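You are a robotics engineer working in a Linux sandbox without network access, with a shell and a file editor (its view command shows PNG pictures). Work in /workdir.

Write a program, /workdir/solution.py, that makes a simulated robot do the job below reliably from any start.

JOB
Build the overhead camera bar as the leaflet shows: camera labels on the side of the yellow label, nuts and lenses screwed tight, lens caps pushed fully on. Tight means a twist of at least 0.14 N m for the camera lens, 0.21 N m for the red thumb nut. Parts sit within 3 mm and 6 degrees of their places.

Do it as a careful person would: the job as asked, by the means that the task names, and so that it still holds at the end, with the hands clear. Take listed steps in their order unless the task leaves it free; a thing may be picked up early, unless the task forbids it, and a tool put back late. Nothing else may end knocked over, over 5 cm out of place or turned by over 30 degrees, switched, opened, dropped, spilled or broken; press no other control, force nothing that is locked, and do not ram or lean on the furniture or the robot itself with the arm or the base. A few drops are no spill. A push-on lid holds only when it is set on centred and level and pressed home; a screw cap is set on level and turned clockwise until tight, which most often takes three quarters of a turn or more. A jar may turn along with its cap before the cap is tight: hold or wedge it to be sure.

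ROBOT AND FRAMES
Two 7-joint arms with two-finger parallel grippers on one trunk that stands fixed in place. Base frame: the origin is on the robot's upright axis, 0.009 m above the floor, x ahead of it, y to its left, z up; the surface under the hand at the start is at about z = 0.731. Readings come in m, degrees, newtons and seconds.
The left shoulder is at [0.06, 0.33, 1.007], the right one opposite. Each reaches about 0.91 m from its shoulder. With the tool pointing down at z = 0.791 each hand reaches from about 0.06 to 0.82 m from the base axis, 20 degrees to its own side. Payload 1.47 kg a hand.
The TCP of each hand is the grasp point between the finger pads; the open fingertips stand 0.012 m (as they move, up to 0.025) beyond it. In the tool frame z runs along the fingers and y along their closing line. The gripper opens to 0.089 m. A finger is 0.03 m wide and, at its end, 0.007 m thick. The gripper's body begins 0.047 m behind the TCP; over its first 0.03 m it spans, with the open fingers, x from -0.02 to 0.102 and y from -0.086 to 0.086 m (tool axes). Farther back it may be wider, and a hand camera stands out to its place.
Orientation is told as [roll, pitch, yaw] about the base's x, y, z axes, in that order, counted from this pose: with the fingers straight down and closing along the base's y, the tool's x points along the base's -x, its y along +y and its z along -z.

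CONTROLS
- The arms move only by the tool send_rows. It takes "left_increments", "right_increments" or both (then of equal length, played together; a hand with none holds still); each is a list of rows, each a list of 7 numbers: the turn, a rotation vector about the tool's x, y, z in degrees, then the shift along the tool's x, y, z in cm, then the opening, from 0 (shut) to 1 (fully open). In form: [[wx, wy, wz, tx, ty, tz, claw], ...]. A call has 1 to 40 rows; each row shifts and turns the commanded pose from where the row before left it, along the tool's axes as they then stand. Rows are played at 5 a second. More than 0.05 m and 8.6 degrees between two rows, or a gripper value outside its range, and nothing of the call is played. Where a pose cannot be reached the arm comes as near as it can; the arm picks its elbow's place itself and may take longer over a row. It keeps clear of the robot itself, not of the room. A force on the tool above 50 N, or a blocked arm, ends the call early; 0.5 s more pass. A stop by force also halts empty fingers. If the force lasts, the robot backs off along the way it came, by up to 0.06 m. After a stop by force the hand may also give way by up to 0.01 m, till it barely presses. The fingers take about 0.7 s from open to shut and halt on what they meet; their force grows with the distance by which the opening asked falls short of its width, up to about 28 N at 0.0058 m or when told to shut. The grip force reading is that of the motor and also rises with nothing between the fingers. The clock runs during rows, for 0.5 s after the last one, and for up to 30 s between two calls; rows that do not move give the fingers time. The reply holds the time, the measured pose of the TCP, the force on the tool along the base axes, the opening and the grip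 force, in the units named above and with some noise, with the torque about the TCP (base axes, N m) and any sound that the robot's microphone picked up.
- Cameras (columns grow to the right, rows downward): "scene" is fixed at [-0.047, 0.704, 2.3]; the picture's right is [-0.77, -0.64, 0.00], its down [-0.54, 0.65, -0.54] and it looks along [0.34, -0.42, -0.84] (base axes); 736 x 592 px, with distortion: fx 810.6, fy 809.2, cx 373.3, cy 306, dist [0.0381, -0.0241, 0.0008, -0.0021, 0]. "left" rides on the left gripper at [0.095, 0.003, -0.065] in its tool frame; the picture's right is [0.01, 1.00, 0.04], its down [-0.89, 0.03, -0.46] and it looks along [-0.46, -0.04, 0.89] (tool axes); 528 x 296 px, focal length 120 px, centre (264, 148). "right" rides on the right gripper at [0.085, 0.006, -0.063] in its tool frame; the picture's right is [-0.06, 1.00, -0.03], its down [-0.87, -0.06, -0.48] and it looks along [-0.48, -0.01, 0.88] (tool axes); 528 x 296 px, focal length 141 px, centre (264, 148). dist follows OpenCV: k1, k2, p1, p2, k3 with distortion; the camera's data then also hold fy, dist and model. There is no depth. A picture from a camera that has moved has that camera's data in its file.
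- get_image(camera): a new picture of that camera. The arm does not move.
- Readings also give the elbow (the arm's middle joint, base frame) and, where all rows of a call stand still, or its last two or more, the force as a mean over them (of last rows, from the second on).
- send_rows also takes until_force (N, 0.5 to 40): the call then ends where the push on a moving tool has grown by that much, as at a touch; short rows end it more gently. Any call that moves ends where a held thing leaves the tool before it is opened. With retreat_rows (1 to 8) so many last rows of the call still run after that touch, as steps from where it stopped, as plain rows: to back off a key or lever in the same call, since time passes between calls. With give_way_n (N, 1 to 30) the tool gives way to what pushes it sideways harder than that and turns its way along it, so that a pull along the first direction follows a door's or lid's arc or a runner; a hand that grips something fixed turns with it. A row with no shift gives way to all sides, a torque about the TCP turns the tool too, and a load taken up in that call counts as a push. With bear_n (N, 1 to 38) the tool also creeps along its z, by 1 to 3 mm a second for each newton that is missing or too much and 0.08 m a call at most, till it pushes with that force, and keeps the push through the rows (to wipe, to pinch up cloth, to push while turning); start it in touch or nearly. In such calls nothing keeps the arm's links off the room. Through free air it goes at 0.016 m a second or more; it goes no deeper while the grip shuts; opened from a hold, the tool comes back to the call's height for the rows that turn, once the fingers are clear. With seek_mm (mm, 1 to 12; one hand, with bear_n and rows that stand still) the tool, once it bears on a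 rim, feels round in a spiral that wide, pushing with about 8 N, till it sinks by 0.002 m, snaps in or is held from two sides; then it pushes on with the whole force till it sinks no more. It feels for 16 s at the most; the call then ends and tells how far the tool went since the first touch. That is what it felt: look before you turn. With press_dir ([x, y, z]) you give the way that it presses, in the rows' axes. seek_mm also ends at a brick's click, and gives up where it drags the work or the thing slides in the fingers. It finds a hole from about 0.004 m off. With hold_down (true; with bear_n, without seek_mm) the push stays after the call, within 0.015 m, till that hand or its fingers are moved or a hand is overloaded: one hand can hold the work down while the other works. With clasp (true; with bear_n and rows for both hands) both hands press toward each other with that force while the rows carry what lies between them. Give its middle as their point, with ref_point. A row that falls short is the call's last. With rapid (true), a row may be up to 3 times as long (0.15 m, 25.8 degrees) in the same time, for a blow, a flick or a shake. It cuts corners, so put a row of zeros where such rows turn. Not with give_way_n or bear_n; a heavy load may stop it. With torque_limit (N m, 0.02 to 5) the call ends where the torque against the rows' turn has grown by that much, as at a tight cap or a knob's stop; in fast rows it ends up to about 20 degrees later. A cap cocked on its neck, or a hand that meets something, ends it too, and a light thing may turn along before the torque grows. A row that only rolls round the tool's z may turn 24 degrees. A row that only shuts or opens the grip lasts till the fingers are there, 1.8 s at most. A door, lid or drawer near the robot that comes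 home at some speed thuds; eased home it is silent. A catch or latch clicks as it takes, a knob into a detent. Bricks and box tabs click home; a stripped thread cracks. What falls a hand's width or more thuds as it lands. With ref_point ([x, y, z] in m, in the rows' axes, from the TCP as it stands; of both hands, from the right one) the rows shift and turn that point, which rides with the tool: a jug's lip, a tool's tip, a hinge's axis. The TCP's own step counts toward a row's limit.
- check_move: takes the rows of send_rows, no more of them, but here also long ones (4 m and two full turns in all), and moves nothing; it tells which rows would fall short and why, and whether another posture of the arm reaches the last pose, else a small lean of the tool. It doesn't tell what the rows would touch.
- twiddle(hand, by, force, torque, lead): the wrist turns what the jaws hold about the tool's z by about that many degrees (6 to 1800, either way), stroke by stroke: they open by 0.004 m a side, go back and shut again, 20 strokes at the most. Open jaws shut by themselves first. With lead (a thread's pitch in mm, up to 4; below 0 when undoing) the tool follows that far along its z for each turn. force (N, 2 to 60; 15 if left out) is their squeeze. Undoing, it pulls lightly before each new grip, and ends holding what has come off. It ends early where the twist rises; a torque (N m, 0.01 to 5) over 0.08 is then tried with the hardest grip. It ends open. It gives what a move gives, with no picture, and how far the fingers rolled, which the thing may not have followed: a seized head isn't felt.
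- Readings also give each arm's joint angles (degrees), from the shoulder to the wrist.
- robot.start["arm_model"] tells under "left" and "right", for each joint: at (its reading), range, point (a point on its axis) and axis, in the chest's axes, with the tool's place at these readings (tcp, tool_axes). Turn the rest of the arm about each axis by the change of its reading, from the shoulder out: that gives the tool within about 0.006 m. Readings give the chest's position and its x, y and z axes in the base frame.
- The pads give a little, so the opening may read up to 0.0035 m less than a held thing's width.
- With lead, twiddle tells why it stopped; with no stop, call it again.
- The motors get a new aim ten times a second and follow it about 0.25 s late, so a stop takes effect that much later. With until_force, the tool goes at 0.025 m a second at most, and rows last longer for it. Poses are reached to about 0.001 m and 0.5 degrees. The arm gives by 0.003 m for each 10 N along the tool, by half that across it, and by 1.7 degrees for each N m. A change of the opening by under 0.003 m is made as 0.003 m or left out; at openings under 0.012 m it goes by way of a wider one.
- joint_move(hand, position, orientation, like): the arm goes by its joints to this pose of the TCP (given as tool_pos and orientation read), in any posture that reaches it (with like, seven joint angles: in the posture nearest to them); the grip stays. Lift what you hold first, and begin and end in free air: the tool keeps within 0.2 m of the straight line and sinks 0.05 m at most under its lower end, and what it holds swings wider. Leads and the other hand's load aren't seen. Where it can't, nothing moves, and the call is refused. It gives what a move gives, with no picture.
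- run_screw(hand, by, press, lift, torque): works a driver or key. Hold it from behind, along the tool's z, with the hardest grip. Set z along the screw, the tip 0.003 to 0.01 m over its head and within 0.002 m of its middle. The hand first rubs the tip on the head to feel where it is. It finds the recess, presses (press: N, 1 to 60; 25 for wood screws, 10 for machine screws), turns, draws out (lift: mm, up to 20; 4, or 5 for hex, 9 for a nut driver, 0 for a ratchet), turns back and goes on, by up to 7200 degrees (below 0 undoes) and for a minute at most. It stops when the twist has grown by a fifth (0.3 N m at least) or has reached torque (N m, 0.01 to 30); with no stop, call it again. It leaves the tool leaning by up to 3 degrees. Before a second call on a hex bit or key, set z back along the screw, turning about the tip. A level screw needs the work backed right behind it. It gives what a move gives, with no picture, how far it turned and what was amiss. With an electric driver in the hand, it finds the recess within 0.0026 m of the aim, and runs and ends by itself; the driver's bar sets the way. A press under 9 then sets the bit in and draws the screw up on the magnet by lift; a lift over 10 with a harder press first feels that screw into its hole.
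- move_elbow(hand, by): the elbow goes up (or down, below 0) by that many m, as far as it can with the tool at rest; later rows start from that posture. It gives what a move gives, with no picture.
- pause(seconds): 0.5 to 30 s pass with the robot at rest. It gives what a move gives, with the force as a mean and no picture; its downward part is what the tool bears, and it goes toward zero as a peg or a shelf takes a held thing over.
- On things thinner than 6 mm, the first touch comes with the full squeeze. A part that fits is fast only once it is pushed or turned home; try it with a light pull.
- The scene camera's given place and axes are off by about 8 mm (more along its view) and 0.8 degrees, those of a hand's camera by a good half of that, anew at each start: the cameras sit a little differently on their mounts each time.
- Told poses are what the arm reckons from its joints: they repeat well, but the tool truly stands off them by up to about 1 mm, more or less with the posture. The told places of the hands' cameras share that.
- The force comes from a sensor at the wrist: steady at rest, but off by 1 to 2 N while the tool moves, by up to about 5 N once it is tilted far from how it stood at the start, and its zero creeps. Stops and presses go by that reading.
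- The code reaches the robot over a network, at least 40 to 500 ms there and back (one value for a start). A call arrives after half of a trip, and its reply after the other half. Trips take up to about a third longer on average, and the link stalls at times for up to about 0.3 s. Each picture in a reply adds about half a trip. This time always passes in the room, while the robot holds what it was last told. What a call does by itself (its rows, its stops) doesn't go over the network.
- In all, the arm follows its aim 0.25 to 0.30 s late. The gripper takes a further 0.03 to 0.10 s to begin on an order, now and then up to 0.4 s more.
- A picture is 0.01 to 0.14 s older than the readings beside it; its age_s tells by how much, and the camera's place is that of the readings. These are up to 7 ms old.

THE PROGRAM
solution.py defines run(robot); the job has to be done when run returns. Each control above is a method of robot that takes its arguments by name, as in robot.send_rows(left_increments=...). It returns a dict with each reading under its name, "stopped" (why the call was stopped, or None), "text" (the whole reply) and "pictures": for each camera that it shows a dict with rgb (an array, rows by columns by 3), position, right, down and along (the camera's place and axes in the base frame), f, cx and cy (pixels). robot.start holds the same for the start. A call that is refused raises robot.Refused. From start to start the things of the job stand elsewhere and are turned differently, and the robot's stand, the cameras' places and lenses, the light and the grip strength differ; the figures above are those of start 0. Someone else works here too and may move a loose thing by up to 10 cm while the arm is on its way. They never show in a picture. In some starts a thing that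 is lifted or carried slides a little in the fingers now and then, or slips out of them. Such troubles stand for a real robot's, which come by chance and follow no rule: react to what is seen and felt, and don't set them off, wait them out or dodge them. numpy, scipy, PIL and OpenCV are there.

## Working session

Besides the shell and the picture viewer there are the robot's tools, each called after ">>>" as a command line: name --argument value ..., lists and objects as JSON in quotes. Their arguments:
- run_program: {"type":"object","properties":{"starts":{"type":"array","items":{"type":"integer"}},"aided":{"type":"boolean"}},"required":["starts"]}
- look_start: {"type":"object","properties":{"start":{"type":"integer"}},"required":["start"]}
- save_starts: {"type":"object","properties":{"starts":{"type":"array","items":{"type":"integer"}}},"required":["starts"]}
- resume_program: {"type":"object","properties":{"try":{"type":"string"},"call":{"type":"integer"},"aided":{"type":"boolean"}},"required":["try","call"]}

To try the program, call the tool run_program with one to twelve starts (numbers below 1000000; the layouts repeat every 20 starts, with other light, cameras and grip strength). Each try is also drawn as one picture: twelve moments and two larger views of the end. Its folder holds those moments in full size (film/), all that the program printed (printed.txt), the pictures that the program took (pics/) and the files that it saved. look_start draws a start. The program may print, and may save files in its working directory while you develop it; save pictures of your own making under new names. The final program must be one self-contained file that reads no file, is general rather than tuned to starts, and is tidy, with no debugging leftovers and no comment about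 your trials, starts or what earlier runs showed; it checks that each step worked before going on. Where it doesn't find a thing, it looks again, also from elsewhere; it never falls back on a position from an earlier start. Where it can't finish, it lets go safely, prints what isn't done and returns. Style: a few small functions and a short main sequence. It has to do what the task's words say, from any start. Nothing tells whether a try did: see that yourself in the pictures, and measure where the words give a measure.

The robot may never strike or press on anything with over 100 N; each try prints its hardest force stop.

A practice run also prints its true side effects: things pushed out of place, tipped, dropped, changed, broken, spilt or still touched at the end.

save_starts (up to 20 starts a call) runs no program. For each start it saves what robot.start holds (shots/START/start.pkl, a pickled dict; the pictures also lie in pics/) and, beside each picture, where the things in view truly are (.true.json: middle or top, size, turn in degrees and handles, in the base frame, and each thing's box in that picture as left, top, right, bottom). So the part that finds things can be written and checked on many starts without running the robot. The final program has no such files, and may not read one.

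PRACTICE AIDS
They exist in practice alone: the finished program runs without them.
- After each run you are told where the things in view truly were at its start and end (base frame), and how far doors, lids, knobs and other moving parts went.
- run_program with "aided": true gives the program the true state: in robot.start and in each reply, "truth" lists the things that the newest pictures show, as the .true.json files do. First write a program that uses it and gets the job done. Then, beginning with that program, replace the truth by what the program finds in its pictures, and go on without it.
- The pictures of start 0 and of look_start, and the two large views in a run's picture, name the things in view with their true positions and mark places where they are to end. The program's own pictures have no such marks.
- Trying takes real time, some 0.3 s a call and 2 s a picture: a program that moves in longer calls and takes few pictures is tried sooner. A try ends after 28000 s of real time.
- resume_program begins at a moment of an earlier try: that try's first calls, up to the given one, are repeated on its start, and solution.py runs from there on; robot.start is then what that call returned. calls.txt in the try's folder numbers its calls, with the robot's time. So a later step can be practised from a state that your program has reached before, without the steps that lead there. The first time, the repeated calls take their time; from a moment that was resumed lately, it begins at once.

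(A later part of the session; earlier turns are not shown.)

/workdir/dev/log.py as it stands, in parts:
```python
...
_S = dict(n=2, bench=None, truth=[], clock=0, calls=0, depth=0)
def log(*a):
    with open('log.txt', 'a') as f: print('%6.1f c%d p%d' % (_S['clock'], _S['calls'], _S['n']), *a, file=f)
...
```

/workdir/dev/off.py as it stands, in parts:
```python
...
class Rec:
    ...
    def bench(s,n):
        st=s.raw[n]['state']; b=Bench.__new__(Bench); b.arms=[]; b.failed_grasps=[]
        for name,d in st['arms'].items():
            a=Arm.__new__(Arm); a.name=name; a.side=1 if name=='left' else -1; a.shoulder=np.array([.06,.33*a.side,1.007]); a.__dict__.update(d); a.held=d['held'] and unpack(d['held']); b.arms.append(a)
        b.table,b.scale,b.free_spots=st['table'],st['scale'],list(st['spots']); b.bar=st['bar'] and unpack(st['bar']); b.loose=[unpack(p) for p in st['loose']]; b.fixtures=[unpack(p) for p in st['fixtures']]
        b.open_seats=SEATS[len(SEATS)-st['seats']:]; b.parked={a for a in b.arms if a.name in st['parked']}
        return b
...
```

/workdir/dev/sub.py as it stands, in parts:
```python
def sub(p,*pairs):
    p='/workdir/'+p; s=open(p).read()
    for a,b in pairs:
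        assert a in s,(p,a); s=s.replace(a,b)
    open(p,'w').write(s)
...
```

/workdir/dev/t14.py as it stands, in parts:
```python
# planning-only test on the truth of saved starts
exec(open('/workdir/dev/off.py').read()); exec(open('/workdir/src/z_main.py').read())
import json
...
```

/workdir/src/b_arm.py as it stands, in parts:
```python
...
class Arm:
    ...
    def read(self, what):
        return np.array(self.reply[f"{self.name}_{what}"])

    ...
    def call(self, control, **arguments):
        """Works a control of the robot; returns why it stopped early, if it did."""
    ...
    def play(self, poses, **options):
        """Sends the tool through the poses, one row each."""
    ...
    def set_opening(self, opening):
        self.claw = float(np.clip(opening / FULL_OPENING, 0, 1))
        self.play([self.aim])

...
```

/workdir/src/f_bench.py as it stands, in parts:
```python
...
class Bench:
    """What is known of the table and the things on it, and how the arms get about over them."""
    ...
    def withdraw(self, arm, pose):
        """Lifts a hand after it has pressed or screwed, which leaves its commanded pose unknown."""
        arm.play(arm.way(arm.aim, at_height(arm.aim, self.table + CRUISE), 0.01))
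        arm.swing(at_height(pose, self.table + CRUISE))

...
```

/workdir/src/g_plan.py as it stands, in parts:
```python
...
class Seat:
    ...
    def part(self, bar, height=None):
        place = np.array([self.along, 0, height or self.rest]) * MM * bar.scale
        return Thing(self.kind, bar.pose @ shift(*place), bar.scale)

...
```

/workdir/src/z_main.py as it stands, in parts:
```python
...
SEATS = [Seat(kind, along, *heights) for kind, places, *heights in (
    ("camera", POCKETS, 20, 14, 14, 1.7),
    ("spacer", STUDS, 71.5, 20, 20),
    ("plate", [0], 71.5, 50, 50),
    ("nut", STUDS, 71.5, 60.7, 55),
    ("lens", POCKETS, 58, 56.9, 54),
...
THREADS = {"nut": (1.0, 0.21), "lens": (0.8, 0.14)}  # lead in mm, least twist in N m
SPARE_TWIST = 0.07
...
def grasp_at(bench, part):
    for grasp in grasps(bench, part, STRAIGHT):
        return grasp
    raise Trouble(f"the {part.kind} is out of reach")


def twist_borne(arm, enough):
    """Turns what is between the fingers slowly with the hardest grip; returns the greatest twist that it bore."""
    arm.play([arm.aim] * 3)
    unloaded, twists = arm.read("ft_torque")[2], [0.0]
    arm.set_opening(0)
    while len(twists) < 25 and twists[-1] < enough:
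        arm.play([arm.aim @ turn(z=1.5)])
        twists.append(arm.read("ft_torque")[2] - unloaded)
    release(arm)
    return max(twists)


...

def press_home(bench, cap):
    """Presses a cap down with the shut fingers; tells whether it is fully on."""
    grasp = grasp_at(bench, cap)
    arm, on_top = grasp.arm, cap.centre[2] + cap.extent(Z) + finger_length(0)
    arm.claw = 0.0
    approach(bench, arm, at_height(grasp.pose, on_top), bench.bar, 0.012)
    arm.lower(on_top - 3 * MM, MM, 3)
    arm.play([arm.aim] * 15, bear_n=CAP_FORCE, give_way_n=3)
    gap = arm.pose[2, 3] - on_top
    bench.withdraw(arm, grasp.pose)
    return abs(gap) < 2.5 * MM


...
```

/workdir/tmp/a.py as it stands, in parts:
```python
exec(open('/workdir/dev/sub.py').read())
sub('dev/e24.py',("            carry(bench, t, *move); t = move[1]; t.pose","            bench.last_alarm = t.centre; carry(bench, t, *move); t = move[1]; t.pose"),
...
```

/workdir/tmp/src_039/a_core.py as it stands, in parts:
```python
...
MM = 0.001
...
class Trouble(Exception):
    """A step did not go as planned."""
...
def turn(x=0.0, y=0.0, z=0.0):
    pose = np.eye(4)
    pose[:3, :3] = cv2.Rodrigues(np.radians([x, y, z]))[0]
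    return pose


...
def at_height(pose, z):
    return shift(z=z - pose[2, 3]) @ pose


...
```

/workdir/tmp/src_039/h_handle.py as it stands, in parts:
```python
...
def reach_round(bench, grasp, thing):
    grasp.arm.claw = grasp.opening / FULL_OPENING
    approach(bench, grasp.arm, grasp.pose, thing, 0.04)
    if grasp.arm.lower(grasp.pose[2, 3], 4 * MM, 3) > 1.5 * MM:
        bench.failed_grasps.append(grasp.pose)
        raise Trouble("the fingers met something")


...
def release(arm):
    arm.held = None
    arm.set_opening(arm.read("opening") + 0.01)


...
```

```bash
cd /workdir && grep -n -B16 "c456 p133" runs/044_start300/log.txt | cut -c1-200; cat dev/e27.py; ls runs/044_start300 | head -30; grep -E "twiddle|probe|borne" runs/042_start300/log.txt | cut -c1-200; grep -E "twiddle" runs/039_start300/log.txt | cut -c1-200
```

```text
79- 798.0 c365 p126  picked right lean 0 0 w 26.4/26.9 [-0.4 -0.3  0.6] J [  4.5  32.1  -8.2 109.5   6.8  39.2  -7.4]
80- 798.0 c366 p127   hold [ 0.3  1.4 23.7] sc0.25 
81- 805.4 c369 p127   sync [0.8 0.2 1.6] [0.2 0.4 0.3]
82- 805.4 c370 p128   hold [ 0.3  1.4 24. ] sc0.34 
83- 809.9 c373 p129   hold [ 0.3  1.4 24.3] sc0.36 
84- 813.3 c375 p129   bar bar [ 483.3 -138.5  766.3] up1 h-47 sc0.42 err [ 0.3  0.5 -0.4] yaw 0 tilt 0 lag [-0.3  0.1 -0.3] [-0.5 -0.2 -0.2]
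85- 821.0 c377 p129   wiggled at 7.2 [-1.7  0.5 -0.1]
86- 826.1 c380 p129   in -0.2 [-0.5 -0.2  0.1]
87- 839.8 c388 p132 inspect nut [439.3 -93.4 799.7] up1 h-16 sc0.49 
88- 922.1 c396 p133   ! twiddle None  1090.0 [439.5 -93.2 820.4] [0.0, 0.0, 0.3] 0.0405
89- 982.6 c397 p133   ! twiddle None  900.0 [439.4 -92.9 818.9] [-0.1, -0.3, 0.2] 0.0396
90-1051.9 c398 p133   ! twiddle None  900.0 [439.7 -92.7 818.7] [0.2, -0.2, 0.1] 0.0399
91-1077.3 c422 p133   SHORT at [440.5 -84.6 819.6] [ -11.5   87.7   96.4  101.4  -88.1   94.6 -175.3] clock: 1077.3 left_tool_pos: [0.4405, -0.0846, 0.8196] left_orientation: [1.5, -1.4, -85.4] left_f
92-1082.0 c426 p133   borne 0.16
93-1147.1 c427 p133   ! twiddle the twist at the wrist rose to the torque asked for  438.0 [439.9 -86.4 819.7] [0.2, -0.2, -0.1] 0.0408
94-1175.4 c454 p133   borne 0.25
95:1181.9 c456 p133 DONE nut -62.5
# ---------------- dev: probe the tightness after twiddle
_withdraw = Bench.withdraw
def _probe(b, arm, pose):
    kind = b.open_seats[0].kind
    if kind in THREADS:
        def yaw():
            arm.look(); ts = [u for u in _S['truth'] if _N.get(u['name']) == kind and norm(u['centre'] - arm.pose[:3, 3]) < .04]; return [u['yaw'] for u in ts]
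        y0 = yaw(); arm.play([arm.aim] * 2); zero = arm.read('ft_torque')[2]; arm.set_opening(0); grip = arm.read('grip_force'); o = [arm.read('ft_torque')[2] - zero]; w = [arm.read('opening')]
        for step in [.5] * 4 + [1] * 4 + [3] * 16:
            if o[-1] > THREADS[kind][1] + .02: break
            arm.play([arm.aim @ turn(z=step)]); o.append(arm.read('ft_torque')[2] - zero); w.append(arm.read('opening'))
        release(arm); log('PROBE', kind, 'grip', grip, 'zero', zero, 'w %.1f-%.1f' % (min(w) * 1000, max(w) * 1000), y0, yaw(), *np.int32(np.round(np.array(o) * 100)))
    _withdraw(b, arm, pose)
Bench.withdraw = _probe
del SEATS[10:]
calls.txt
film
film.png
log.txt
pics
printed.txt
solution.py
state136.pkl
state171.pkl
state248.pkl
state278.pkl
state315.pkl
state354.pkl
state456.pkl
state525.pkl
state594.pkl
state730.pkl
views.pkl
 967.9 c409 p133   ! twiddle None  1090.0 [439.3 -93.4 820.9] [0.4, -0.2, 0.2] 0.0405
1028.2 c410 p133   ! twiddle None  900.0 [439.4 -92.5 818.6] [0.2, -0.4, 0.1] 0.0405
1089.9 c411 p133   ! twiddle None  648.0 [439.7 -92.9 818. ] [0.3, -0.2, 0.0] 0.0396
1158.2 c412 p133   ! twiddle None  414.0 [439.9 -93.  818.1] [0.0, -0.4, -0.2] 0.0396
1218.5 c413 p133   ! twiddle None  940.0 [440.9 -93.4 819.2] [0.7, -0.1, 0.1] 0.0396
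1278.1 c414 p133   ! twiddle None  479.0 [439.7 -92.5 819.9] [-0.1, -0.5, 0.2] 0.0408
 946.1 c402 p133   ! twiddle None  1090.0 [439.8 -93.4 819.9] [0.0, -0.1, 0.1] 0.0411
1006.2 c403 p133   ! twiddle None  900.0 [439.7 -92.6 819.5] [0.3, -0.3, 0.3] 0.0411
1076.0 c404 p133   ! twiddle the twist at the wrist rose to the torque asked for  480.0 [439.6 -92.8 819.2] [-0.1, -0.6, -0.3] 0.0405
1219.4 c444 p144   ! twiddle None  1090.0 [ 525.5 -184.5  820.7] [-0.7, 0.3, -0.1] 0.0408
1279.2 c445 p144   ! twiddle None  900.0 [ 524.7 -184.4  818.4] [-0.6, 0.3, -0.4] 0.0405
1338.8 c446 p144   ! twiddle it turns too hard, or the strokes slip, at about 0.26 N m  480.0 [ 524.3 -184.5  818.1] [-0.7, 0.2, -0.6] 0.0396
1404.0 c447 p144   ! twiddle None  -870.0 [ 524.5 -184.5  820.3] [-0.4, 0.4, -0.5] 0.0405
1476.4 c448 p144   ! twiddle None  -930.0 [ 524.9 -184.1  823.9] [-0.8, 0.9, -0.4] 0.0396
1520.4 c449 p144   ! twiddle it has come off its thread and is still held  -540.0 [ 523.7 -185.   829.9] [-0.6, 0.7, -0.8] 0.0261
1697.8 c505 p159   ! twiddle None  1090.0 [ 521.9 -186.7  821.1] [-0.3, 0.9, -0.5] 0.0405
1758.3 c506 p159   ! twiddle None  900.0 [ 522.4 -186.9  818.9] [0.0, 0.5, -0.8] 0.0396
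1835.0 c507 p159   ! twiddle None  828.0 [ 521.7 -186.7  817.4] [0.0, 0.5, -0.2] 0.0396
1901.7 c508 p159   ! twiddle None  820.0 [ 521.9 -186.   817.1] [-0.2, 0.8, -0.1] 0.0399
1950.0 c509 p159   ! twiddle the twist at the wrist rose to the torque asked for  252.0 [ 521.7 -185.9  816.4] [0.1, 0.9, -0.2] 0.0405
2155.2 c573 p174   ! twiddle None  1100.0 [395.  -47.4 828.6] [0.8, -0.3, 0.6] 0.048
2201.6 c574 p174   ! twiddle the twist at the wrist rose to the torque asked for  412.0 [394.5 -46.  827.8] [0.7, 0.1, 0.2] 0.048
2452.5 c655 p193   ! twiddle None  1080.0 [ 478.5 -139.2  828.8] [0.8, -0.1, 0.3] 0.0477
2498.4 c656 p193   ! twiddle the twist at the wrist rose to the torque asked for  412.0 [ 478.5 -138.5  827.5] [0.7, -0.2, 0.0] 0.048
2691.3 c715 p208   ! twiddle None  1100.0 [ 562.7 -232.9  829.6] [0.0, 0.1, -0.8] 0.0477
2737.3 c716 p208   ! twiddle the twist at the wrist rose to the torque asked for  392.0 [ 562.5 -233.1  829.4] [0.1, 0.2, -0.8] 0.0477
```

```bash
cd /workdir && for d in runs/039_start* runs/028_start* runs/027_start*; do echo -n "$d: "; grep -E "twiddle|DONE (nut|lens)" $d/log.txt | sed -E 's/.*twiddle None +(-?[0-9]+).*/\1/; s/.*torque asked for +(-?[0-9]+).*/T\1/; s/.*too hard.* ([0-9.]+) N m +(-?[0-9]+).*/H\1:\2/; s/.*DONE (nut|lens).*/|/' | cut -c1-60 | tr '\n' ' '; echo; done
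```

```text
runs/039_start300: 1090 900 T480 | 1090 900 H0.26:480 -870 -930 1520.4 c449 p144   ! twiddle it has come off its thread and  1090 900 828 820 T252 | 1100 T412 | 1080 T412 | 1100 T392 | 
runs/039_start301: 1090 900 T10 | 1080 900 T21 | 1090 T109 | 1090 T109 | 1060 T133 | 
runs/039_start302: 1090 T849 | 1070 T858 | 1060 T339 | 1080 T309 | 1080 T309 | 
runs/039_start303: 1100 900 T386 | 1100 900 T387 | 1100 T369 | 1090 T386 | 1090 T387 | 
runs/039_start304: 1090 T798 | 1080 T798 | 1070 T173 | 1090 T133 | 1090 T133 | 
runs/039_start305: 1090 900 T148 | 1080 900 T133 | 1090 T549 | 1100 T539 | 1070 T550 | 
runs/039_start306: 1070 900 T387 | 1070 930 T363 | 1060 T573 | 1090 T490 | 1080 T543 | 
runs/039_start307: 1080 900 T402 | 1080 900 T214 | 1100 T645 | 1070 T677 | 1080 T670 | 
runs/039_start308: 1080 900 T360 | 1100 900 T310 | 1070 T618 | 1090 T598 | 1050 T650 | 
runs/039_start309: 1070 900 T40 | 1080 900 T20 | 1070 T145 | 1080 T139 | 1090 T138 | 
runs/039_start313: 1070 900 T436 | 1060 900 T436 | 1070 T131 | 1080 T131 | 1090 T131 | 
runs/039_start319: 1080 T850 | 1090 T841 | 1070 T285 | 1080 T275 | 1080 T275 | 
runs/028_start140: 1090 900 T207 | 1090 900 T207 | 1100 T387 | 1080 T413 | 1100 T387 | 
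runs/028_start141: 1070 900 T33 | 1060 900 T182 | 1090 T109 | 1090 T108 | 1060 T133 | 
runs/028_start142: 1090 T849 | 
runs/028_start143: 1100 900 548 T60 | 1090 900 T387 | 1090 T387 | 1090 T387 | 1090 T394 | 
runs/028_start144: 1090 T787 | 1080 T797 | 1070 T172 | 1090 T132 | 1090 T132 | 
runs/028_start147: 1090 T1029 | 1090 900 T132 | 1100 T643 | 1070 T670 | 1080 T669 | 
runs/028_start148: 1080 900 T362 | 1100 900 T362 | 1070 T618 | 1090 T597 | 1060 T633 | 
runs/028_start149: 1070 900 T40 | 1080 900 T21 | 1070 T133 | 1080 T134 | 1090 T134 | 
runs/028_start160: 1090 900 T207 | 1090 900 T206 | 1100 T393 | 1080 T412 | 1100 T393 | 
runs/028_start161: 1070 900 T40 | 1060 900 T30 | 1090 T109 | 1090 T109 | 1060 T139 | 
runs/028_start162: 1090 T824 | 1070 T860 | 1060 T341 | 1080 T317 | 1080 T317 | 
runs/028_start168: 1080 900 T363 | 1100 900 T363 | 1070 T620 | 1060 T619 | 1060 T619 | 
runs/027_start125: 1090 900 542 T1 | 1080 1086 T1 | 1090 T543 | 1100 T490 | 1080 T539 | 
runs/027_start126: 1070 900 T386 | 1070 900 T385 | 1060 T566 | 1050 T572 | 1080 T549 | 
runs/027_start130: 1080 900 T542 | 1070 900 829 T1 | 1090 T496 | 1080 T490 | 1070 T490 | 
runs/027_start131: 1080 T798 | 1070 T823 | 1090 T444 | 1080 T438 | 1070 T464 | 
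runs/027_start132: 1090 T823 | 1100 T797 | 1080 T183 | 1080 T179 | 1060 T159 | 
runs/027_start133: 1070 900 T413 | 1060 900 T439 | 1070 T134 | 1080 T134 | 1090 T134 | 
runs/027_start134: 1090 900 T259 | 1090 900 T233 | 1080 T208 | 1100 T214 | 1060 T234 | 
runs/027_start135: 1080 T824 | 1070 T849 | 1080 T127 | 1080 T133 | 1070 T139 | 
runs/027_start136: 1070 890 T183 | 1050 900 T183 | 1090 T232 | 1070 T258 | 1100 T232 | 
runs/027_start137: 1080 900 T264 | 1080 900 T258 | 1090 T593 | 1050 T619 | 1110 T589 | 
runs/027_start138: 1080 T797 | 1050 T822 | 1080 T463 | 1080 T463 | 1090 T463 | 
runs/027_start139: 1080 905 T232 | 1080 905 710 287 511 T21 | 1070 T290 | 1070 T283 | 1070 T290 | 
```

```bash
cd /workdir && grep -h PROBE runs/04[0-3]_start*/log.txt | cut -c1-260 | head -40; ls -d runs/04*
```

```text
1306.3 c443 p135 PROBE nut grip 22.7 zero 0.01 w 26.1-26.7 [] [] 0 23 22 22 16 20 21 20 19 15 11 5 4 -3 2 16 27 19 11 13 12 8 5 -2 3
 935.8 c401 p129 PROBE nut grip 27.8 zero -0.02 w 27.3-27.3 [] [] 1 19 26 31
1172.1 c457 p142 PROBE nut grip 28.0 zero -0.02 w 27.3-27.3 [] [] -2 24 27 27 34
1523.4 c574 p173 PROBE lens grip 27.6 zero -0.01 w 32.8-33.3 [-61.0] [-64.0] 1 1 1 2 1 11 25
1762.0 c645 p190 PROBE lens grip 27.5 zero 0.0 w 32.8-32.8 [-9.0] [-12.0] 0 1 1 1 0 8 26
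 957.0 c442 p142 PROBE nut grip 27.7 zero 0.0 w 24.4-25.2 [] [] 6 6 28 16 28 26 25 27 26 20 17 13 13 2 7 17 24 35
1233.3 c517 p159 PROBE nut grip 28.0 zero 0.02 w 24.8-24.8 [] [] 7 18 22 29 24 29 31
1485.2 c591 p176 PROBE lens grip 27.2 zero 0.03 w 30.0-30.0 [-171.0] [-175.0] 0 0 1 0 0 8 23
1728.1 c661 p193 PROBE lens grip 27.3 zero 0.0 w 30.0-30.0 [-147.0] [-150.0] 0 0 0 1 1 3 25
1289.1 c506 p182 PROBE nut grip 28.2 zero 0.01 w 26.7-26.7 [] [] -3 25 19 20 22 24 31
 944.9 c412 p133 PROBE nut grip 27.2 zero 0.06 w 28.4-28.4 [] [] 1 31
1170.5 c469 p146 PROBE nut grip 27.2 zero 0.07 w 28.4-28.4 [] [] 0 -6 23 29 29 37
1433.3 c553 p167 PROBE lens grip 26.3 zero 0.07 w 33.9-33.9 [-15.0] [-19.0] 0 2 1 0 2 14 25
1652.9 c620 p184 PROBE lens grip 27.0 zero 0.06 w 34.5-34.5 [-15.0] [-19.0] 0 1 1 1 2 13 26
runs/040_start300
runs/041_start300
runs/042_start300
runs/042_start302
runs/042_start305
runs/042_start310
runs/042_start311
runs/043_start302
runs/044_start300
runs/044_start305
```

```bash
cd /workdir && cp -r src tmp/src_044 && cat dev/sub.py && python3 - <<'EOF'
exec(open('/workdir/dev/sub.py').read())
s = open('src/z_main.py').read()
a, b = s.index('def twist_borne'), s.index('def press_home')
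new = '''@contextlib.contextmanager
def hand_round(bench, part):
    """Has a hand round a part on the bar for a while."""
    grasp = grasp_at(bench, part)
    reach_round(bench, grasp, bench.bar)
    yield grasp.arm
    bench.withdraw(grasp.arm, grasp.pose)


def twist_borne(arm, enough):
    """Turns what is between the fingers slowly with the hardest grip; returns the greatest twist that it bore."""
    arm.play([arm.aim] * 3)
    unloaded, twists = arm.read("ft_torque")[2], [0.0]
    arm.set_opening(0)
    while len(twists) < 25 and twists[-1] < enough and not arm.play([arm.aim @ turn(z=1.5)]):
        twists.append(arm.read("ft_torque")[2] - unloaded)
    release(arm)
    return max(twists)


def spin(arm, part, height, lead, torque):
    """Screws a part down, or up with a lead below 0, till it stops or is overdue at a height; says why it stopped."""
    stopped, gap, down = "", abs(part.foot - height), np.sign(lead)
    while not stopped and gap > -MM:
        stopped = arm.call("twiddle", hand=arm.name, by=int(1440 * down), lead=lead, torque=torque)
        gap -= max(abs(arm.reply["fingers rolled"] / 360 * lead), 0.1) * MM
    part.pose = at_height(part.pose, height + down * max(gap, 0))
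    return stopped


def screw_tight(bench, seat, part):
    """Screws a part down and tells whether it came tight at the end of its thread; if not, it is left undone."""
    lead, least = THREADS[seat.kind]
    wanted, rest, home = least + SPARE_TWIST, seat.part(bench.bar).foot, seat.part(bench.bar, seat.home).foot
    for again in range(4):
        with hand_round(bench, part) as arm:
            firm = again and twist_borne(arm, wanted) > least
            firm = firm or "torque asked for" in spin(arm, part, home, lead, wanted)
        if firm and part.foot < home + 2 * MM:
            return True
    with hand_round(bench, part) as arm:
        undone = "come off" in spin(arm, part, rest, -lead, 2 * wanted)
        release(arm)
    if not undone:
        raise Trouble(f"the {seat.kind} is stuck")
    return False


'''
open('src/z_main.py', 'w').write(s[:a] + new + s[b:])
EOF
cat > dev/e28.py <<'EOF'
# ---------------- dev: exercise the tightening fallbacks
_call, _wd, _T = Arm.call, Bench.withdraw, set()
def _c(a, control, **k):
    r = _call(a, control, **k); seat = _S['bench'].open_seats[0]
    log('  J', a.name, a.read('joint angles'))
    return 'other' if 'torque asked for' in r and seat in (SEATS[6], SEATS[8]) else r
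def _w(b, arm, pose):
    _wd(b, arm, pose); seat = b.open_seats[0]
    if seat in (SEATS[7], SEATS[9]) and seat not in _T: _T.add(seat); raise Trouble('forced')
Arm.call = lambda a, control, **k: _c(a, control, **k) if control == 'twiddle' else _call(a, control, **k)
Bench.withdraw = _w
del SEATS[10:]
EOF
./build.sh src/z_main.py dev/log.py dev/e28.py; cat src/d_view.py src/e_find.py
```

```text
def sub(p,*pairs):
    p='/workdir/'+p; s=open(p).read()
    for a,b in pairs:
        assert a in s,(p,a); s=s.replace(a,b)
    open(p,'w').write(s)
def cut(p,a,b,new):
    """replace from the start of a up to (not including) b"""
    p='/workdir/'+p; s=open(p).read(); i=s.index(a); j=s.index(b,i) if b else len(s)
    open(p,'w').write(s[:i]+new+s[j:])
1652 solution.py
# ---------------------------------------------------------------- measuring in pictures

TABLE_GUESS = 0.74
CORNERS = np.array(list(itertools.product((-1, 1), repeat=3)))


def sample(image, pixels):
    flat = np.float32(pixels).reshape(len(pixels), -1, 2)
    values = cv2.remap(image, flat, None, cv2.INTER_LINEAR, borderMode=cv2.BORDER_REPLICATE)
    return values.reshape(pixels.shape[:-1] + image.shape[2:])


def likeness(seen, colour):
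    """How alike two colours are, from 0 to 1; a shadow counts for less than the hue, in which strong colours vary."""
    wanted = np.log(np.add(colour, 0.1))
    gap = np.log(seen + 0.1) - wanted
    return np.exp(-(gap.mean(-1) / 0.7) ** 2 - (gap.std(-1) / (0.25 + 0.2 * wanted.std(-1))) ** 2)


class View:
    """A picture from a hand camera."""

    def __init__(self, arm, picture, opening):
        self.arm, self.told = arm, camera_pose(picture)
        self.tool = self.told @ inv(arm.mount)
        self.held = arm.held and arm.held.moved(self.tool @ arm.held.pose)
        self.focal, self.middle = picture["f"], np.array([picture["cx"], picture["cy"]]) - 0.5
        self.rgb = cv2.GaussianBlur(np.float32(picture["rgb"]), (0, 0), 0.7)
        self.clear = self.outside([apply(self.tool, solid.centre + CORNERS * solid.half)
                                   for solid in hand_shape(round(opening / 2 / MM)).solids], 2 if arm.calibrated else 8)
        tabletop = np.mgrid[0.38:0.77:0.01, -0.4:0.4:0.01, 0:1].reshape(3, -1).T + TABLE_GUESS * Z
        tabletop = tabletop[self.shows(tabletop) & (norm(tabletop - self.eye, axis=1) < 0.4)]
        if len(tabletop) > 300:
            arm.white = np.percentile(sample(self.rgb, self.project(tabletop)), 65, axis=0)
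        self.white = np.float32(arm.white)

    @property
    def pose(self):
        return self.told @ self.arm.mount_error

    @property
    def eye(self):
        return self.pose[:3, 3]

    def project(self, points):
        local = apply(inv(self.pose), points)
        return local[..., :2] / np.maximum(local[..., 2:], 5 * MM) * self.focal + self.middle

    def outside(self, hulls, margin):
        """Marks the pixels that lie more than a margin outside the hull of each set of points."""
        covered = np.zeros(self.rgb.shape[:2], np.uint8)
        for points in hulls:
            cv2.fillConvexPoly(covered, cv2.convexHull(np.int32(self.project(points).round())), 1)
        return ndimage.binary_erosion(covered == 0, iterations=margin)

    def without(self, things):
        """The same view with some things blotted out."""
        view = copy(self)
        view.clear = self.clear & self.outside(
            [apply(thing.frame, np.vstack([solid.outline[0], solid.outline[0] + 2 * solid.half * Z]))
             for thing in things if norm(thing.centre - self.eye) < 0.55 for solid in thing.shape.bodies], 3)
        return view

    def colours(self, points):
        return sample(self.rgb, self.project(points)) / self.white

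    def shows(self, points, things=()):
        """Whether each point is in the picture, and behind neither the gripper nor the things."""
        pixels = np.clip(self.project(points).round(), 0, np.array(self.clear.shape[::-1]) - 1).astype(int)
        shown = self.clear[pixels[..., 1], pixels[..., 0]]
        for thing in things:
            shown[shown] = ~thing.hides(points[shown], self.eye)
        return shown

    def blockers(self, thing, others):
        """The thing itself and those of the others that may stand before it."""
        sight = np.linspace(thing.centre, self.eye, 20)
        return {thing} | {other for other in (*others, self.held) if other and norm(sight - other.centre, axis=1).min()
                          < norm(thing.shape.bounds.half) + norm(other.shape.bounds.half)}

    def compare(self, thing, others):
        """The area in pixels over which a thing has its proper colours, and the area that it should show."""
        points, normals, colours = thing.shape.skin
        points, normals = apply(thing.frame, points), normals @ thing.pose[:3, :3].T
        areas = (normals * (self.eye - points)).sum(1) * self.focal ** 2 / norm(self.eye - points, axis=1) ** 3
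        shown = areas > 0
        shown[shown] = self.shows(points[shown], self.blockers(thing, others))
        lit = colours * (0.6 + 0.4 * np.maximum(unit(normals)[:, 2:], 0))
        return areas * shown @ likeness(self.colours(points), lit), areas @ shown

    def contrast(self, pixels, normals):
        """The change of colour across each pixel, as a share of the brightness there."""
        ahead, behind = sample(self.rgb, pixels + 0.7 * normals), sample(self.rgb, pixels - 0.7 * normals)
        return norm(ahead - behind, axis=-1), norm(ahead + behind, axis=-1) / 2 + 40

    def edges(self, thing, others=()):
        """The points of a thing's edges that should show, their pixels and their normals in the picture."""
        points, directions = thing.edges(self.eye)
        shown = self.shows(apply(thing.frame, points), self.blockers(thing, others))
        points, directions = points[shown], directions[shown]
        pixels = self.project(apply(thing.frame, points))
        along = unit(self.project(apply(thing.frame, points + 1e-4 * directions)) - pixels)
        return points, pixels, along[:, ::-1] * [1, -1]

    def match(self, thing, others=(), slack=0):
        """Finds a thing's edges, which may lie some pixels (slack) from where they are expected."""
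        points, pixels, normals = self.edges(thing, others)
        if len(points) < 20:
            return None
        if slack:
            shifts = np.mgrid[-slack:slack + 1, -slack:slack + 1].reshape(2, -1).T
            change, level = self.contrast(pixels[:, None] + shifts, normals[:, None])
            pixels = pixels + shifts[np.tanh(change / level / 0.2).mean(0).argmax()]
        steps = np.arange(-2.5, 2.6, 0.25)
        change, level = self.contrast(pixels[:, None] + steps[:, None] * normals[:, None], normals[:, None])
        change /= level.mean(1, keepdims=True)
        peaks = (change == ndimage.maximum_filter1d(change, 3)) & (np.abs(steps) < 2.5)
        best = (change * peaks * np.exp(-steps ** 2 / 6)).argmax(1)
        strength = (change * peaks)[np.arange(len(best)), best]
        crest = np.maximum(change - 0.7 * strength[:, None], 1e-9) * (np.abs(steps - steps[best, None]) < 1.3)
        offsets = crest @ steps / crest.sum(1)
        return Match(self, thing, points, pixels + offsets[:, None] * normals, normals, np.tanh(strength / 0.1) ** 2)


@dataclass
class Match:
    """Where a view shows points of a thing's edges."""
    view: View
    thing: Thing
    points: np.ndarray
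    pixels: np.ndarray
    normals: np.ndarray
    weights: np.ndarray

    def misses(self):
        return ((self.pixels - self.view.project(apply(self.thing.frame, self.points))) * self.normals).sum(1)

    def quality(self):
        """How well the edges fit, from 0 to 1; those that all run one way, like a table's, count for little."""
        found = self.normals.T * self.weights * np.exp(-self.misses() ** 2) @ self.normals
        return np.sqrt(abs(np.linalg.det(found)) / (np.linalg.det(self.normals.T @ self.normals) + 1))

    def slopes(self):
        """How the edges shift in the picture as the thing moves, as it grows, and as the camera moves."""
        world = apply(self.thing.frame, self.points)
        local = apply(inv(self.view.pose), world)
        pull = np.c_[self.normals, -(self.normals * local[:, :2]).sum(1) / local[:, 2]] * self.view.focal / local[:, 2:]
        push, lever = pull @ self.view.pose[:3, :3].T, world - self.thing.pose[:3, 3]
        return (np.c_[push, np.radians(np.cross(lever, push))], (push * lever).sum(1),
                -np.c_[pull, np.radians(np.cross(local, pull))])


def robust_step(slopes, matches, doubts, tolerance):
    """The change of the unknowns, each within about its doubt, that best removes the misses."""
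    misses = np.concatenate([match.misses() for match in matches])
    weights = np.concatenate([match.weights for match in matches]) / (1 + (misses / tolerance) ** 2) ** 2
    scaled = np.vstack(slopes) * doubts
    return doubts * np.linalg.solve(scaled.T * weights @ scaled + np.eye(len(doubts)), scaled.T * weights @ misses)


def nudged(pose, step):
    return shift(*pose[:3, 3] + step[:3]) @ turn(*step[3:]) @ shift(*-pose[:3, 3]) @ pose


FLAT, UP_AND_DOWN, FREE = np.array([[0.01, 0.01, 0, 0, 0, 5], [0, 0, 0.01, 0, 0, 0], [0.01] * 3 + [5] * 3])


def fit(thing, views, others=(), doubts=FLAT, slack=4):
    """Moves a thing to where the views show it; returns how well its edges then fit, from 0 to 1."""
    for search in (slack, 0, 0):
        matches = [match for view in views if (match := view.match(thing, others, search))]
        if not matches:
            return 0.0
        for tolerance in (2 + search, 1.5, 0.8, 0.8):
            step = robust_step([match.slopes()[0] for match in matches], matches, doubts, tolerance)
            thing.pose = nudged(thing.pose, step)
    return np.average([match.quality() for match in matches], weights=[len(match.points) for match in matches])


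def adjust(things, views, arms):
    """Fits the things, their common size and the cameras' seats on the hands to all views at once."""
    doubts = np.r_[0.05, ([0.005] * 3 + [0.5] * 3) * 2, np.tile(FLAT, len(things))]
    for search in (7, 3, 0, 0, 0):
        matches = [match for view in views for thing in things
                   if norm((thing.centre - view.eye)[:2]) < 0.25 and (match := view.match(thing, things, search))]
        for tolerance in (2 + search, 1.5 + search / 2, 1.5, 0.8):
            slopes = []
            for match in matches:
                block = np.zeros((len(match.points), len(doubts)))
                of_arm, of_thing = 1 + 6 * arms.index(match.view.arm), 13 + 6 * things.index(match.thing)
                block[:, of_thing:of_thing + 6], block[:, 0], block[:, of_arm:of_arm + 6] = match.slopes()
                slopes.append(block)
            step = robust_step(slopes, matches, doubts, tolerance)
            for arm, part in zip(arms, step[1:13].reshape(2, 6)):
                arm.mount_error = arm.mount_error @ shift(*part[:3]) @ turn(*part[3:])
            for thing, part in zip(things, step[13:].reshape(-1, 6)):
                thing.pose = nudged(thing.pose, part)
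                thing.scale *= 1 + step[0]
    for arm in arms:
        arm.calibrated = True


# ---------------------------------------------------------------- finding things

CELL = 0.002
UPRIGHT, LYING, FLIPPED = np.eye(4), turn(y=-90), turn(y=180)
QUARTERS = [turn(z=90 * k) for k in range(4)]


def best_views(views, thing, count):
    points = thing.points[::7]
    worth = [view.shows(points) @ norm(points - view.eye, axis=1) ** -2 for view in views]
    return [views[k] for k in np.argsort(worth)[::-1][:count] if worth[k] > 0]


def judge(thing, views, others, doubts=FLAT, slack=3):
    """Fits a thing to the views and notes how well its edges and colours then agree with them, from 0 to 1."""
    edges = fit(thing, views[:4], others, doubts, slack)
    alike, area = np.sum([view.compare(thing, others) for view in views[:6]] + [(0, 1)], axis=0)
    thing.score = edges * alike / area * (0.9 if thing.pose[2, 2] < -0.7 else 1)
    return thing.score


def novelty(thing, views, others):
    """1 for a thing with edges of its own, down to 0 if the other things account for them all."""
    new, total = 0.0, 1.0
    for view in views[:4]:
        if match := view.match(thing, others):
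            known = [view.edges(other, others)[1:] for other in view.blockers(thing, others) - {thing}]
            same = [(cdist(match.pixels, pixels) < 2) & (np.abs(match.normals @ normals.T) > 0.8)
                    for pixels, normals in known]
            new += np.sum(match.weights * ~np.any([pairs.any(1) for pairs in same], axis=0))
            total += match.weights.sum()
    return min(new / total / 0.7, 1)


def label_tint(thing, views, others):
    """Above 0 if a thing is warmer in tint where its label should be than its body, which is paler at a slant."""
    body, label = thing.shape.solids[:2]
    spots = list(itertools.product((-0.8, -0.7, -0.6, 0.6, 0.7, 0.8), [-1], (-0.5, 0, 0.5)))
    points = apply(thing.frame, label.centre + label.half * spots)
    tints, weights = [0.0], [10.0]
    for view in views:
        red, _, blue = np.log((view.colours(points) + 0.02) / body.colour).T
        facing = np.clip(unit(points - view.eye) @ thing.pose[:3, 1] - 0.15, 0, 0.45)
        tints.extend(red - blue - (0.4 if thing.kind == "bar" else 0.9 - facing))
        weights.extend(facing * view.shows(points, view.blockers(thing, others)) / norm(points - view.eye, axis=1) ** 2)
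    return np.average(tints, weights=weights)


def top_pattern(thing, views, others):
    """Above 0 if the top of a ring light shows its twelve lamps, or if that of a cap or nut is plain."""
    angles = np.arange(48) * np.pi / 24
    radius, limit = {"ring light": (0.81, 0.008), "cap": (0.65, 0.08), "nut": (0.5, 0.12)}[thing.kind]
    body, signs, weights = thing.shape.solids[0], [0.0], [10.0]
    circle = np.c_[np.cos(angles), np.sin(angles), 0 * angles] * radius
    points = apply(thing.frame, body.centre + body.half * (circle + Z))
    for view in views:
        shown, sight = view.shows(points, view.blockers(thing, others)), view.eye - thing.centre
        if shown.mean() > 0.4 and unit(sight) @ thing.pose[:3, 2] > 0.2:
            shades = np.log(view.colours(points[shown]).mean(1) + 0.02)
            lamps = abs(np.mean((shades - shades.mean()) * np.exp(12j * angles[shown])))
            signs.append(np.clip(lamps / limit - 1 if thing.kind == "ring light" else 1 - shades.std() / limit, -1, 1))
            weights.append(norm(sight) ** -2)
    return np.average(signs, weights=weights)


# For some things: the turns that keep their outline, and the sign that tells which of them is right.
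LOOKALIKES = {"bar": (QUARTERS[::2], label_tint), "camera": (QUARTERS, label_tint),
              **dict.fromkeys(("ring light", "cap", "nut"), ([UPRIGHT, FLIPPED], top_pattern))}


def best_way_round(thing, views, others, tumbled=False, slack=3):
    """Of the ways in which a thing can lie with about the same outline, the one that fits the views best."""
    views, floor = best_views(views, thing, 12), thing.foot
    alike, sign = LOOKALIKES.get(thing.kind, ([UPRIGHT], None))
    turns = alike
    if tumbled and thing.kind == "camera":
        turns = [tip @ spin for spin in turns for tip in [UPRIGHT, FLIPPED] + [side @ LYING for side in turns]]
    elif thing.lying and thing.kind not in SQUARE:
        turns = [turn(*thing.pose[2, :3] * angle) for angle in range(0, 360, 45)]
    elif tumbled and thing.kind == "lens":
        turns = [UPRIGHT, FLIPPED]
    best = max((thing.turned(rotation, floor) for rotation in turns),
               key=lambda option: judge(option, views, others, slack=slack))
    score = best.score
    if sign and not (best.lying and thing.kind == "nut"):
        options = [best.turned(rotation, floor) for rotation in alike]
        best = max(options, key=lambda option: sign(option, views, others) + 0.1 * (option is options[0]))
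        judge(best, views, others, slack=slack)
    best.score = max(score, best.score) * novelty(best, views, others)
    return best


class Plan:
    """The table from above, put together from views without the known things, sharp for what lies at a height."""

    def __init__(self, views, height, known=()):
        eyes = np.array([view.eye[:2] for view in views])
        (x0, y0), (x1, y1) = eyes.min(0) - 0.26, eyes.max(0) + 0.26
        self.points = np.mgrid[x0:x1:CELL, y0:y1:CELL, 0:1][..., 0].transpose(1, 2, 0) + height * Z
        screens = [thing for thing in known if thing.kind == "leaflet"]
        views = [view.without([thing for thing in known if "leaflet" not in thing.kind]) for view in views]
        total = np.full(self.points.shape[:2], 0.01)
        colours, grain = np.zeros(self.points.shape), np.zeros(total.shape, complex)
        for view, (row, column) in zip(views, np.int32((eyes - (x0, y0)) / CELL)):
            near = np.s_[max(row - 130, 0):row + 130, max(column - 130, 0):column + 130]
            points = self.points[near]
            weight = view.shows(points, screens) * (view.eye[2] - height) ** 6 / norm(points - view.eye, axis=-1) ** 8
            seen = view.colours(points)
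            ahead, aside = np.gradient(np.log(seen + 0.2), axis=(0, 1))
            squared = ((ahead + 1j * aside) ** 2).mean(-1)
            grain[near] += weight * squared / (np.abs(squared) + 0.05 ** 2)
            colours[near] += weight[..., None] * seen
            total[near] += weight
        # The grain tells how sharp an edge is and, by twice its angle, which way it runs.
        self.colours, self.grain = colours / total[..., None], ndimage.gaussian_filter(grain / total, 0.7)
        tint = np.log(ndimage.gaussian_filter(self.colours, (1, 1, 0)) + 0.02)
        self.bare = (tint.std(-1) < 0.04) & (np.abs(tint.mean(-1)) < 0.65) & (np.abs(self.grain) < 0.3)

    def table(self):
        """The cells that the large patches of bare table enclose."""
        patches = ndimage.label(ndimage.minimum_filter(self.bare, 7))[0]
        cells = np.argwhere((np.bincount(patches.ravel())[patches] * CELL ** 2 > 0.03) & (patches > 0))
        inside = np.zeros(patches.shape, np.uint8)
        return cv2.fillConvexPoly(inside, cv2.convexHull(np.int32(cells[:, ::-1])), 1) if len(cells) else inside + 1

    def free_spots(self):
        """Places with bare table all round them, those that are handiest for both arms first."""
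        free = (ndimage.uniform_filter(np.float32(self.bare), 60) > 0.97) & ndimage.minimum_filter(self.bare, 25)
        spots = self.points[::25, ::25][free[::25, ::25]]
        return sorted((spot for spot in spots if spot[0] > 0.32), key=lambda spot: norm(spot[:2] - (0.42, 0)))[:25]

    def mean_over(self, image, points, weights=1.0):
        """At each cell, the mean of the weighted image over the points, counted from that cell."""
        cells = np.int32(np.round(points[:, :2] / CELL))
        reach = np.abs(cells).max(0)
        kernel = np.zeros(2 * reach + 1, np.float32)
        np.add.at(kernel, tuple((cells + reach).T), weights / len(points))
        return cv2.filter2D(np.float32(image), -1, kernel, borderType=cv2.BORDER_CONSTANT)

    def candidates(self, model, yaws, others):
        """Copies of a model, which stands at the origin, in the places that look most like it."""
        points, directions = model.edges(10 * Z)
        points, directions = apply(model.frame, points), directions @ model.pose[:3, :3].T
        shown = np.flatnonzero(~model.hides(points, 10 * Z) & (np.abs(points[:, 2] - self.points[0, 0, 2]) < 0.012))
        shown = shown[np.unique(np.round(points[shown, :2] / CELL), axis=0, return_index=True)[1]]
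        points, grain = points[shown], -(unit(directions[shown, :2]) @ [1, 1j]) ** 2
        skin, shares, colours = model.top_view()
        within = model.kind == "printed caps" or ndimage.minimum_filter(self.table(), 5)
        alike, seen = likeness(self.colours, np.average(colours, axis=0, weights=shares)) * within, self.grain * within
        best, best_yaw = np.zeros(alike.shape), np.zeros(alike.shape)
        for yaw in yaws:
            outline, turned = apply(turn(z=yaw), points), grain * np.exp(2j * np.radians(yaw))
            score = (0.1 + self.mean_over(seen.real, outline, turned.real)
                     + self.mean_over(seen.imag, outline, turned.imag))
            score *= self.mean_over(alike, apply(turn(z=yaw), skin), shares / shares.mean())
            best, best_yaw = np.maximum(best, score), np.where(score > best, yaw, best_yaw)
        peaks = np.argwhere((best == ndimage.maximum_filter(best, 11)) & (best > 0.04))
        for row, column in sorted(peaks, key=lambda cell: -best[tuple(cell)]):
            plumb = self.points[row, column] + np.linspace(-0.02, 0.02, 9)[:, None] * Z
            guess = model.moved(shift(*plumb[0] * LEVEL) @ turn(z=best_yaw[row, column]) @ model.pose)
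            if all(guess.overlap(other) < 0.2 if other.kind == "bar" else other.distance(plumb) > 4 * MM
                   for other in others):
                yield guess


def distinct(things, count):
    """So many of the best fitting things, no two of them in one place."""
    kept = []
    for thing in sorted(things, key=lambda option: -option.score):
        if all(norm(thing.centre - other.centre) > 0.018 for other in kept):
            kept.append(thing)
    return kept[:count]


def find(model, count, views, others, tumbled=False, slack=3):
    """So many things that are most like a model, which rests upright at the origin as they should."""
    rests = [LYING] if model.kind == "lens" else [UPRIGHT]
    if tumbled and model.kind not in SQUARE:
        rests = [UPRIGHT, LYING]
    guesses, beside = [], [other for other in others if other.kind != "bar" or model.foot < other.foot + 0.015]
    for rest in (model.turned(rotation, model.pose[2, 3]) for rotation in rests if views):
        yaws = range(0, 180, 2) if rest.extent(X) > 0.1 else range(0, 180 if rest.lying else 90, 15)
        skin, shares, _ = rest.top_view()
        height = rest.centre[2] if rest.lying else np.average(skin[:, 2], weights=shares)
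        guesses += itertools.islice(Plan(views, height, beside).candidates(rest, yaws, others), count + 2 + 3 * tumbled)
    found = [best_way_round(guess, views, others, tumbled, slack) for guess in guesses]
    return distinct([thing for thing in found if all(thing.overlap(other) < 0.2 for other in others)], count)


def settled(thing, views, others):
    """A copy of a thing, fitted at any height and slant; the more of it is hidden, the less its score counts."""
    thing = copy(thing)
    for slack in (3, 0):
        judge(thing, views, others, FREE, slack)
    shown, whole = (sum(view.compare(thing, screens)[1] for view in views) for screens in (others, []))
    thing.score *= shown / (whole + 1) * novelty(thing, views, others)
    level = thing.levelled()
    return level if np.abs(level.points - thing.points)[:, 2].max() < 1.5 * MM else thing


def find_leaflet(views, table):
    """The leaflet, which leans back on a stand, by the caps in its two pictures of the finished bar."""
    def best(options):
        return max(options, key=lambda option: judge(option, best_views(views, option, 6), []), default=model)

    model = Thing("printed caps", shift(z=table) @ turn(y=-62))
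    guesses = itertools.islice(Plan(views, model.centre[2]).candidates(model, range(-30, 31, 3), []), 5)
    caps = best(guess.resized(scale) for guess in guesses for scale in (0.94, 1, 1.06))
    caps = best(replace(caps.resized(scale), kind="all printed caps") for scale in np.arange(0.9, 1.11, 0.01))
    if caps.score < 0.05:
        raise Trouble("the leaflet is not to be seen")
    return replace(caps, kind="leaflet")
```

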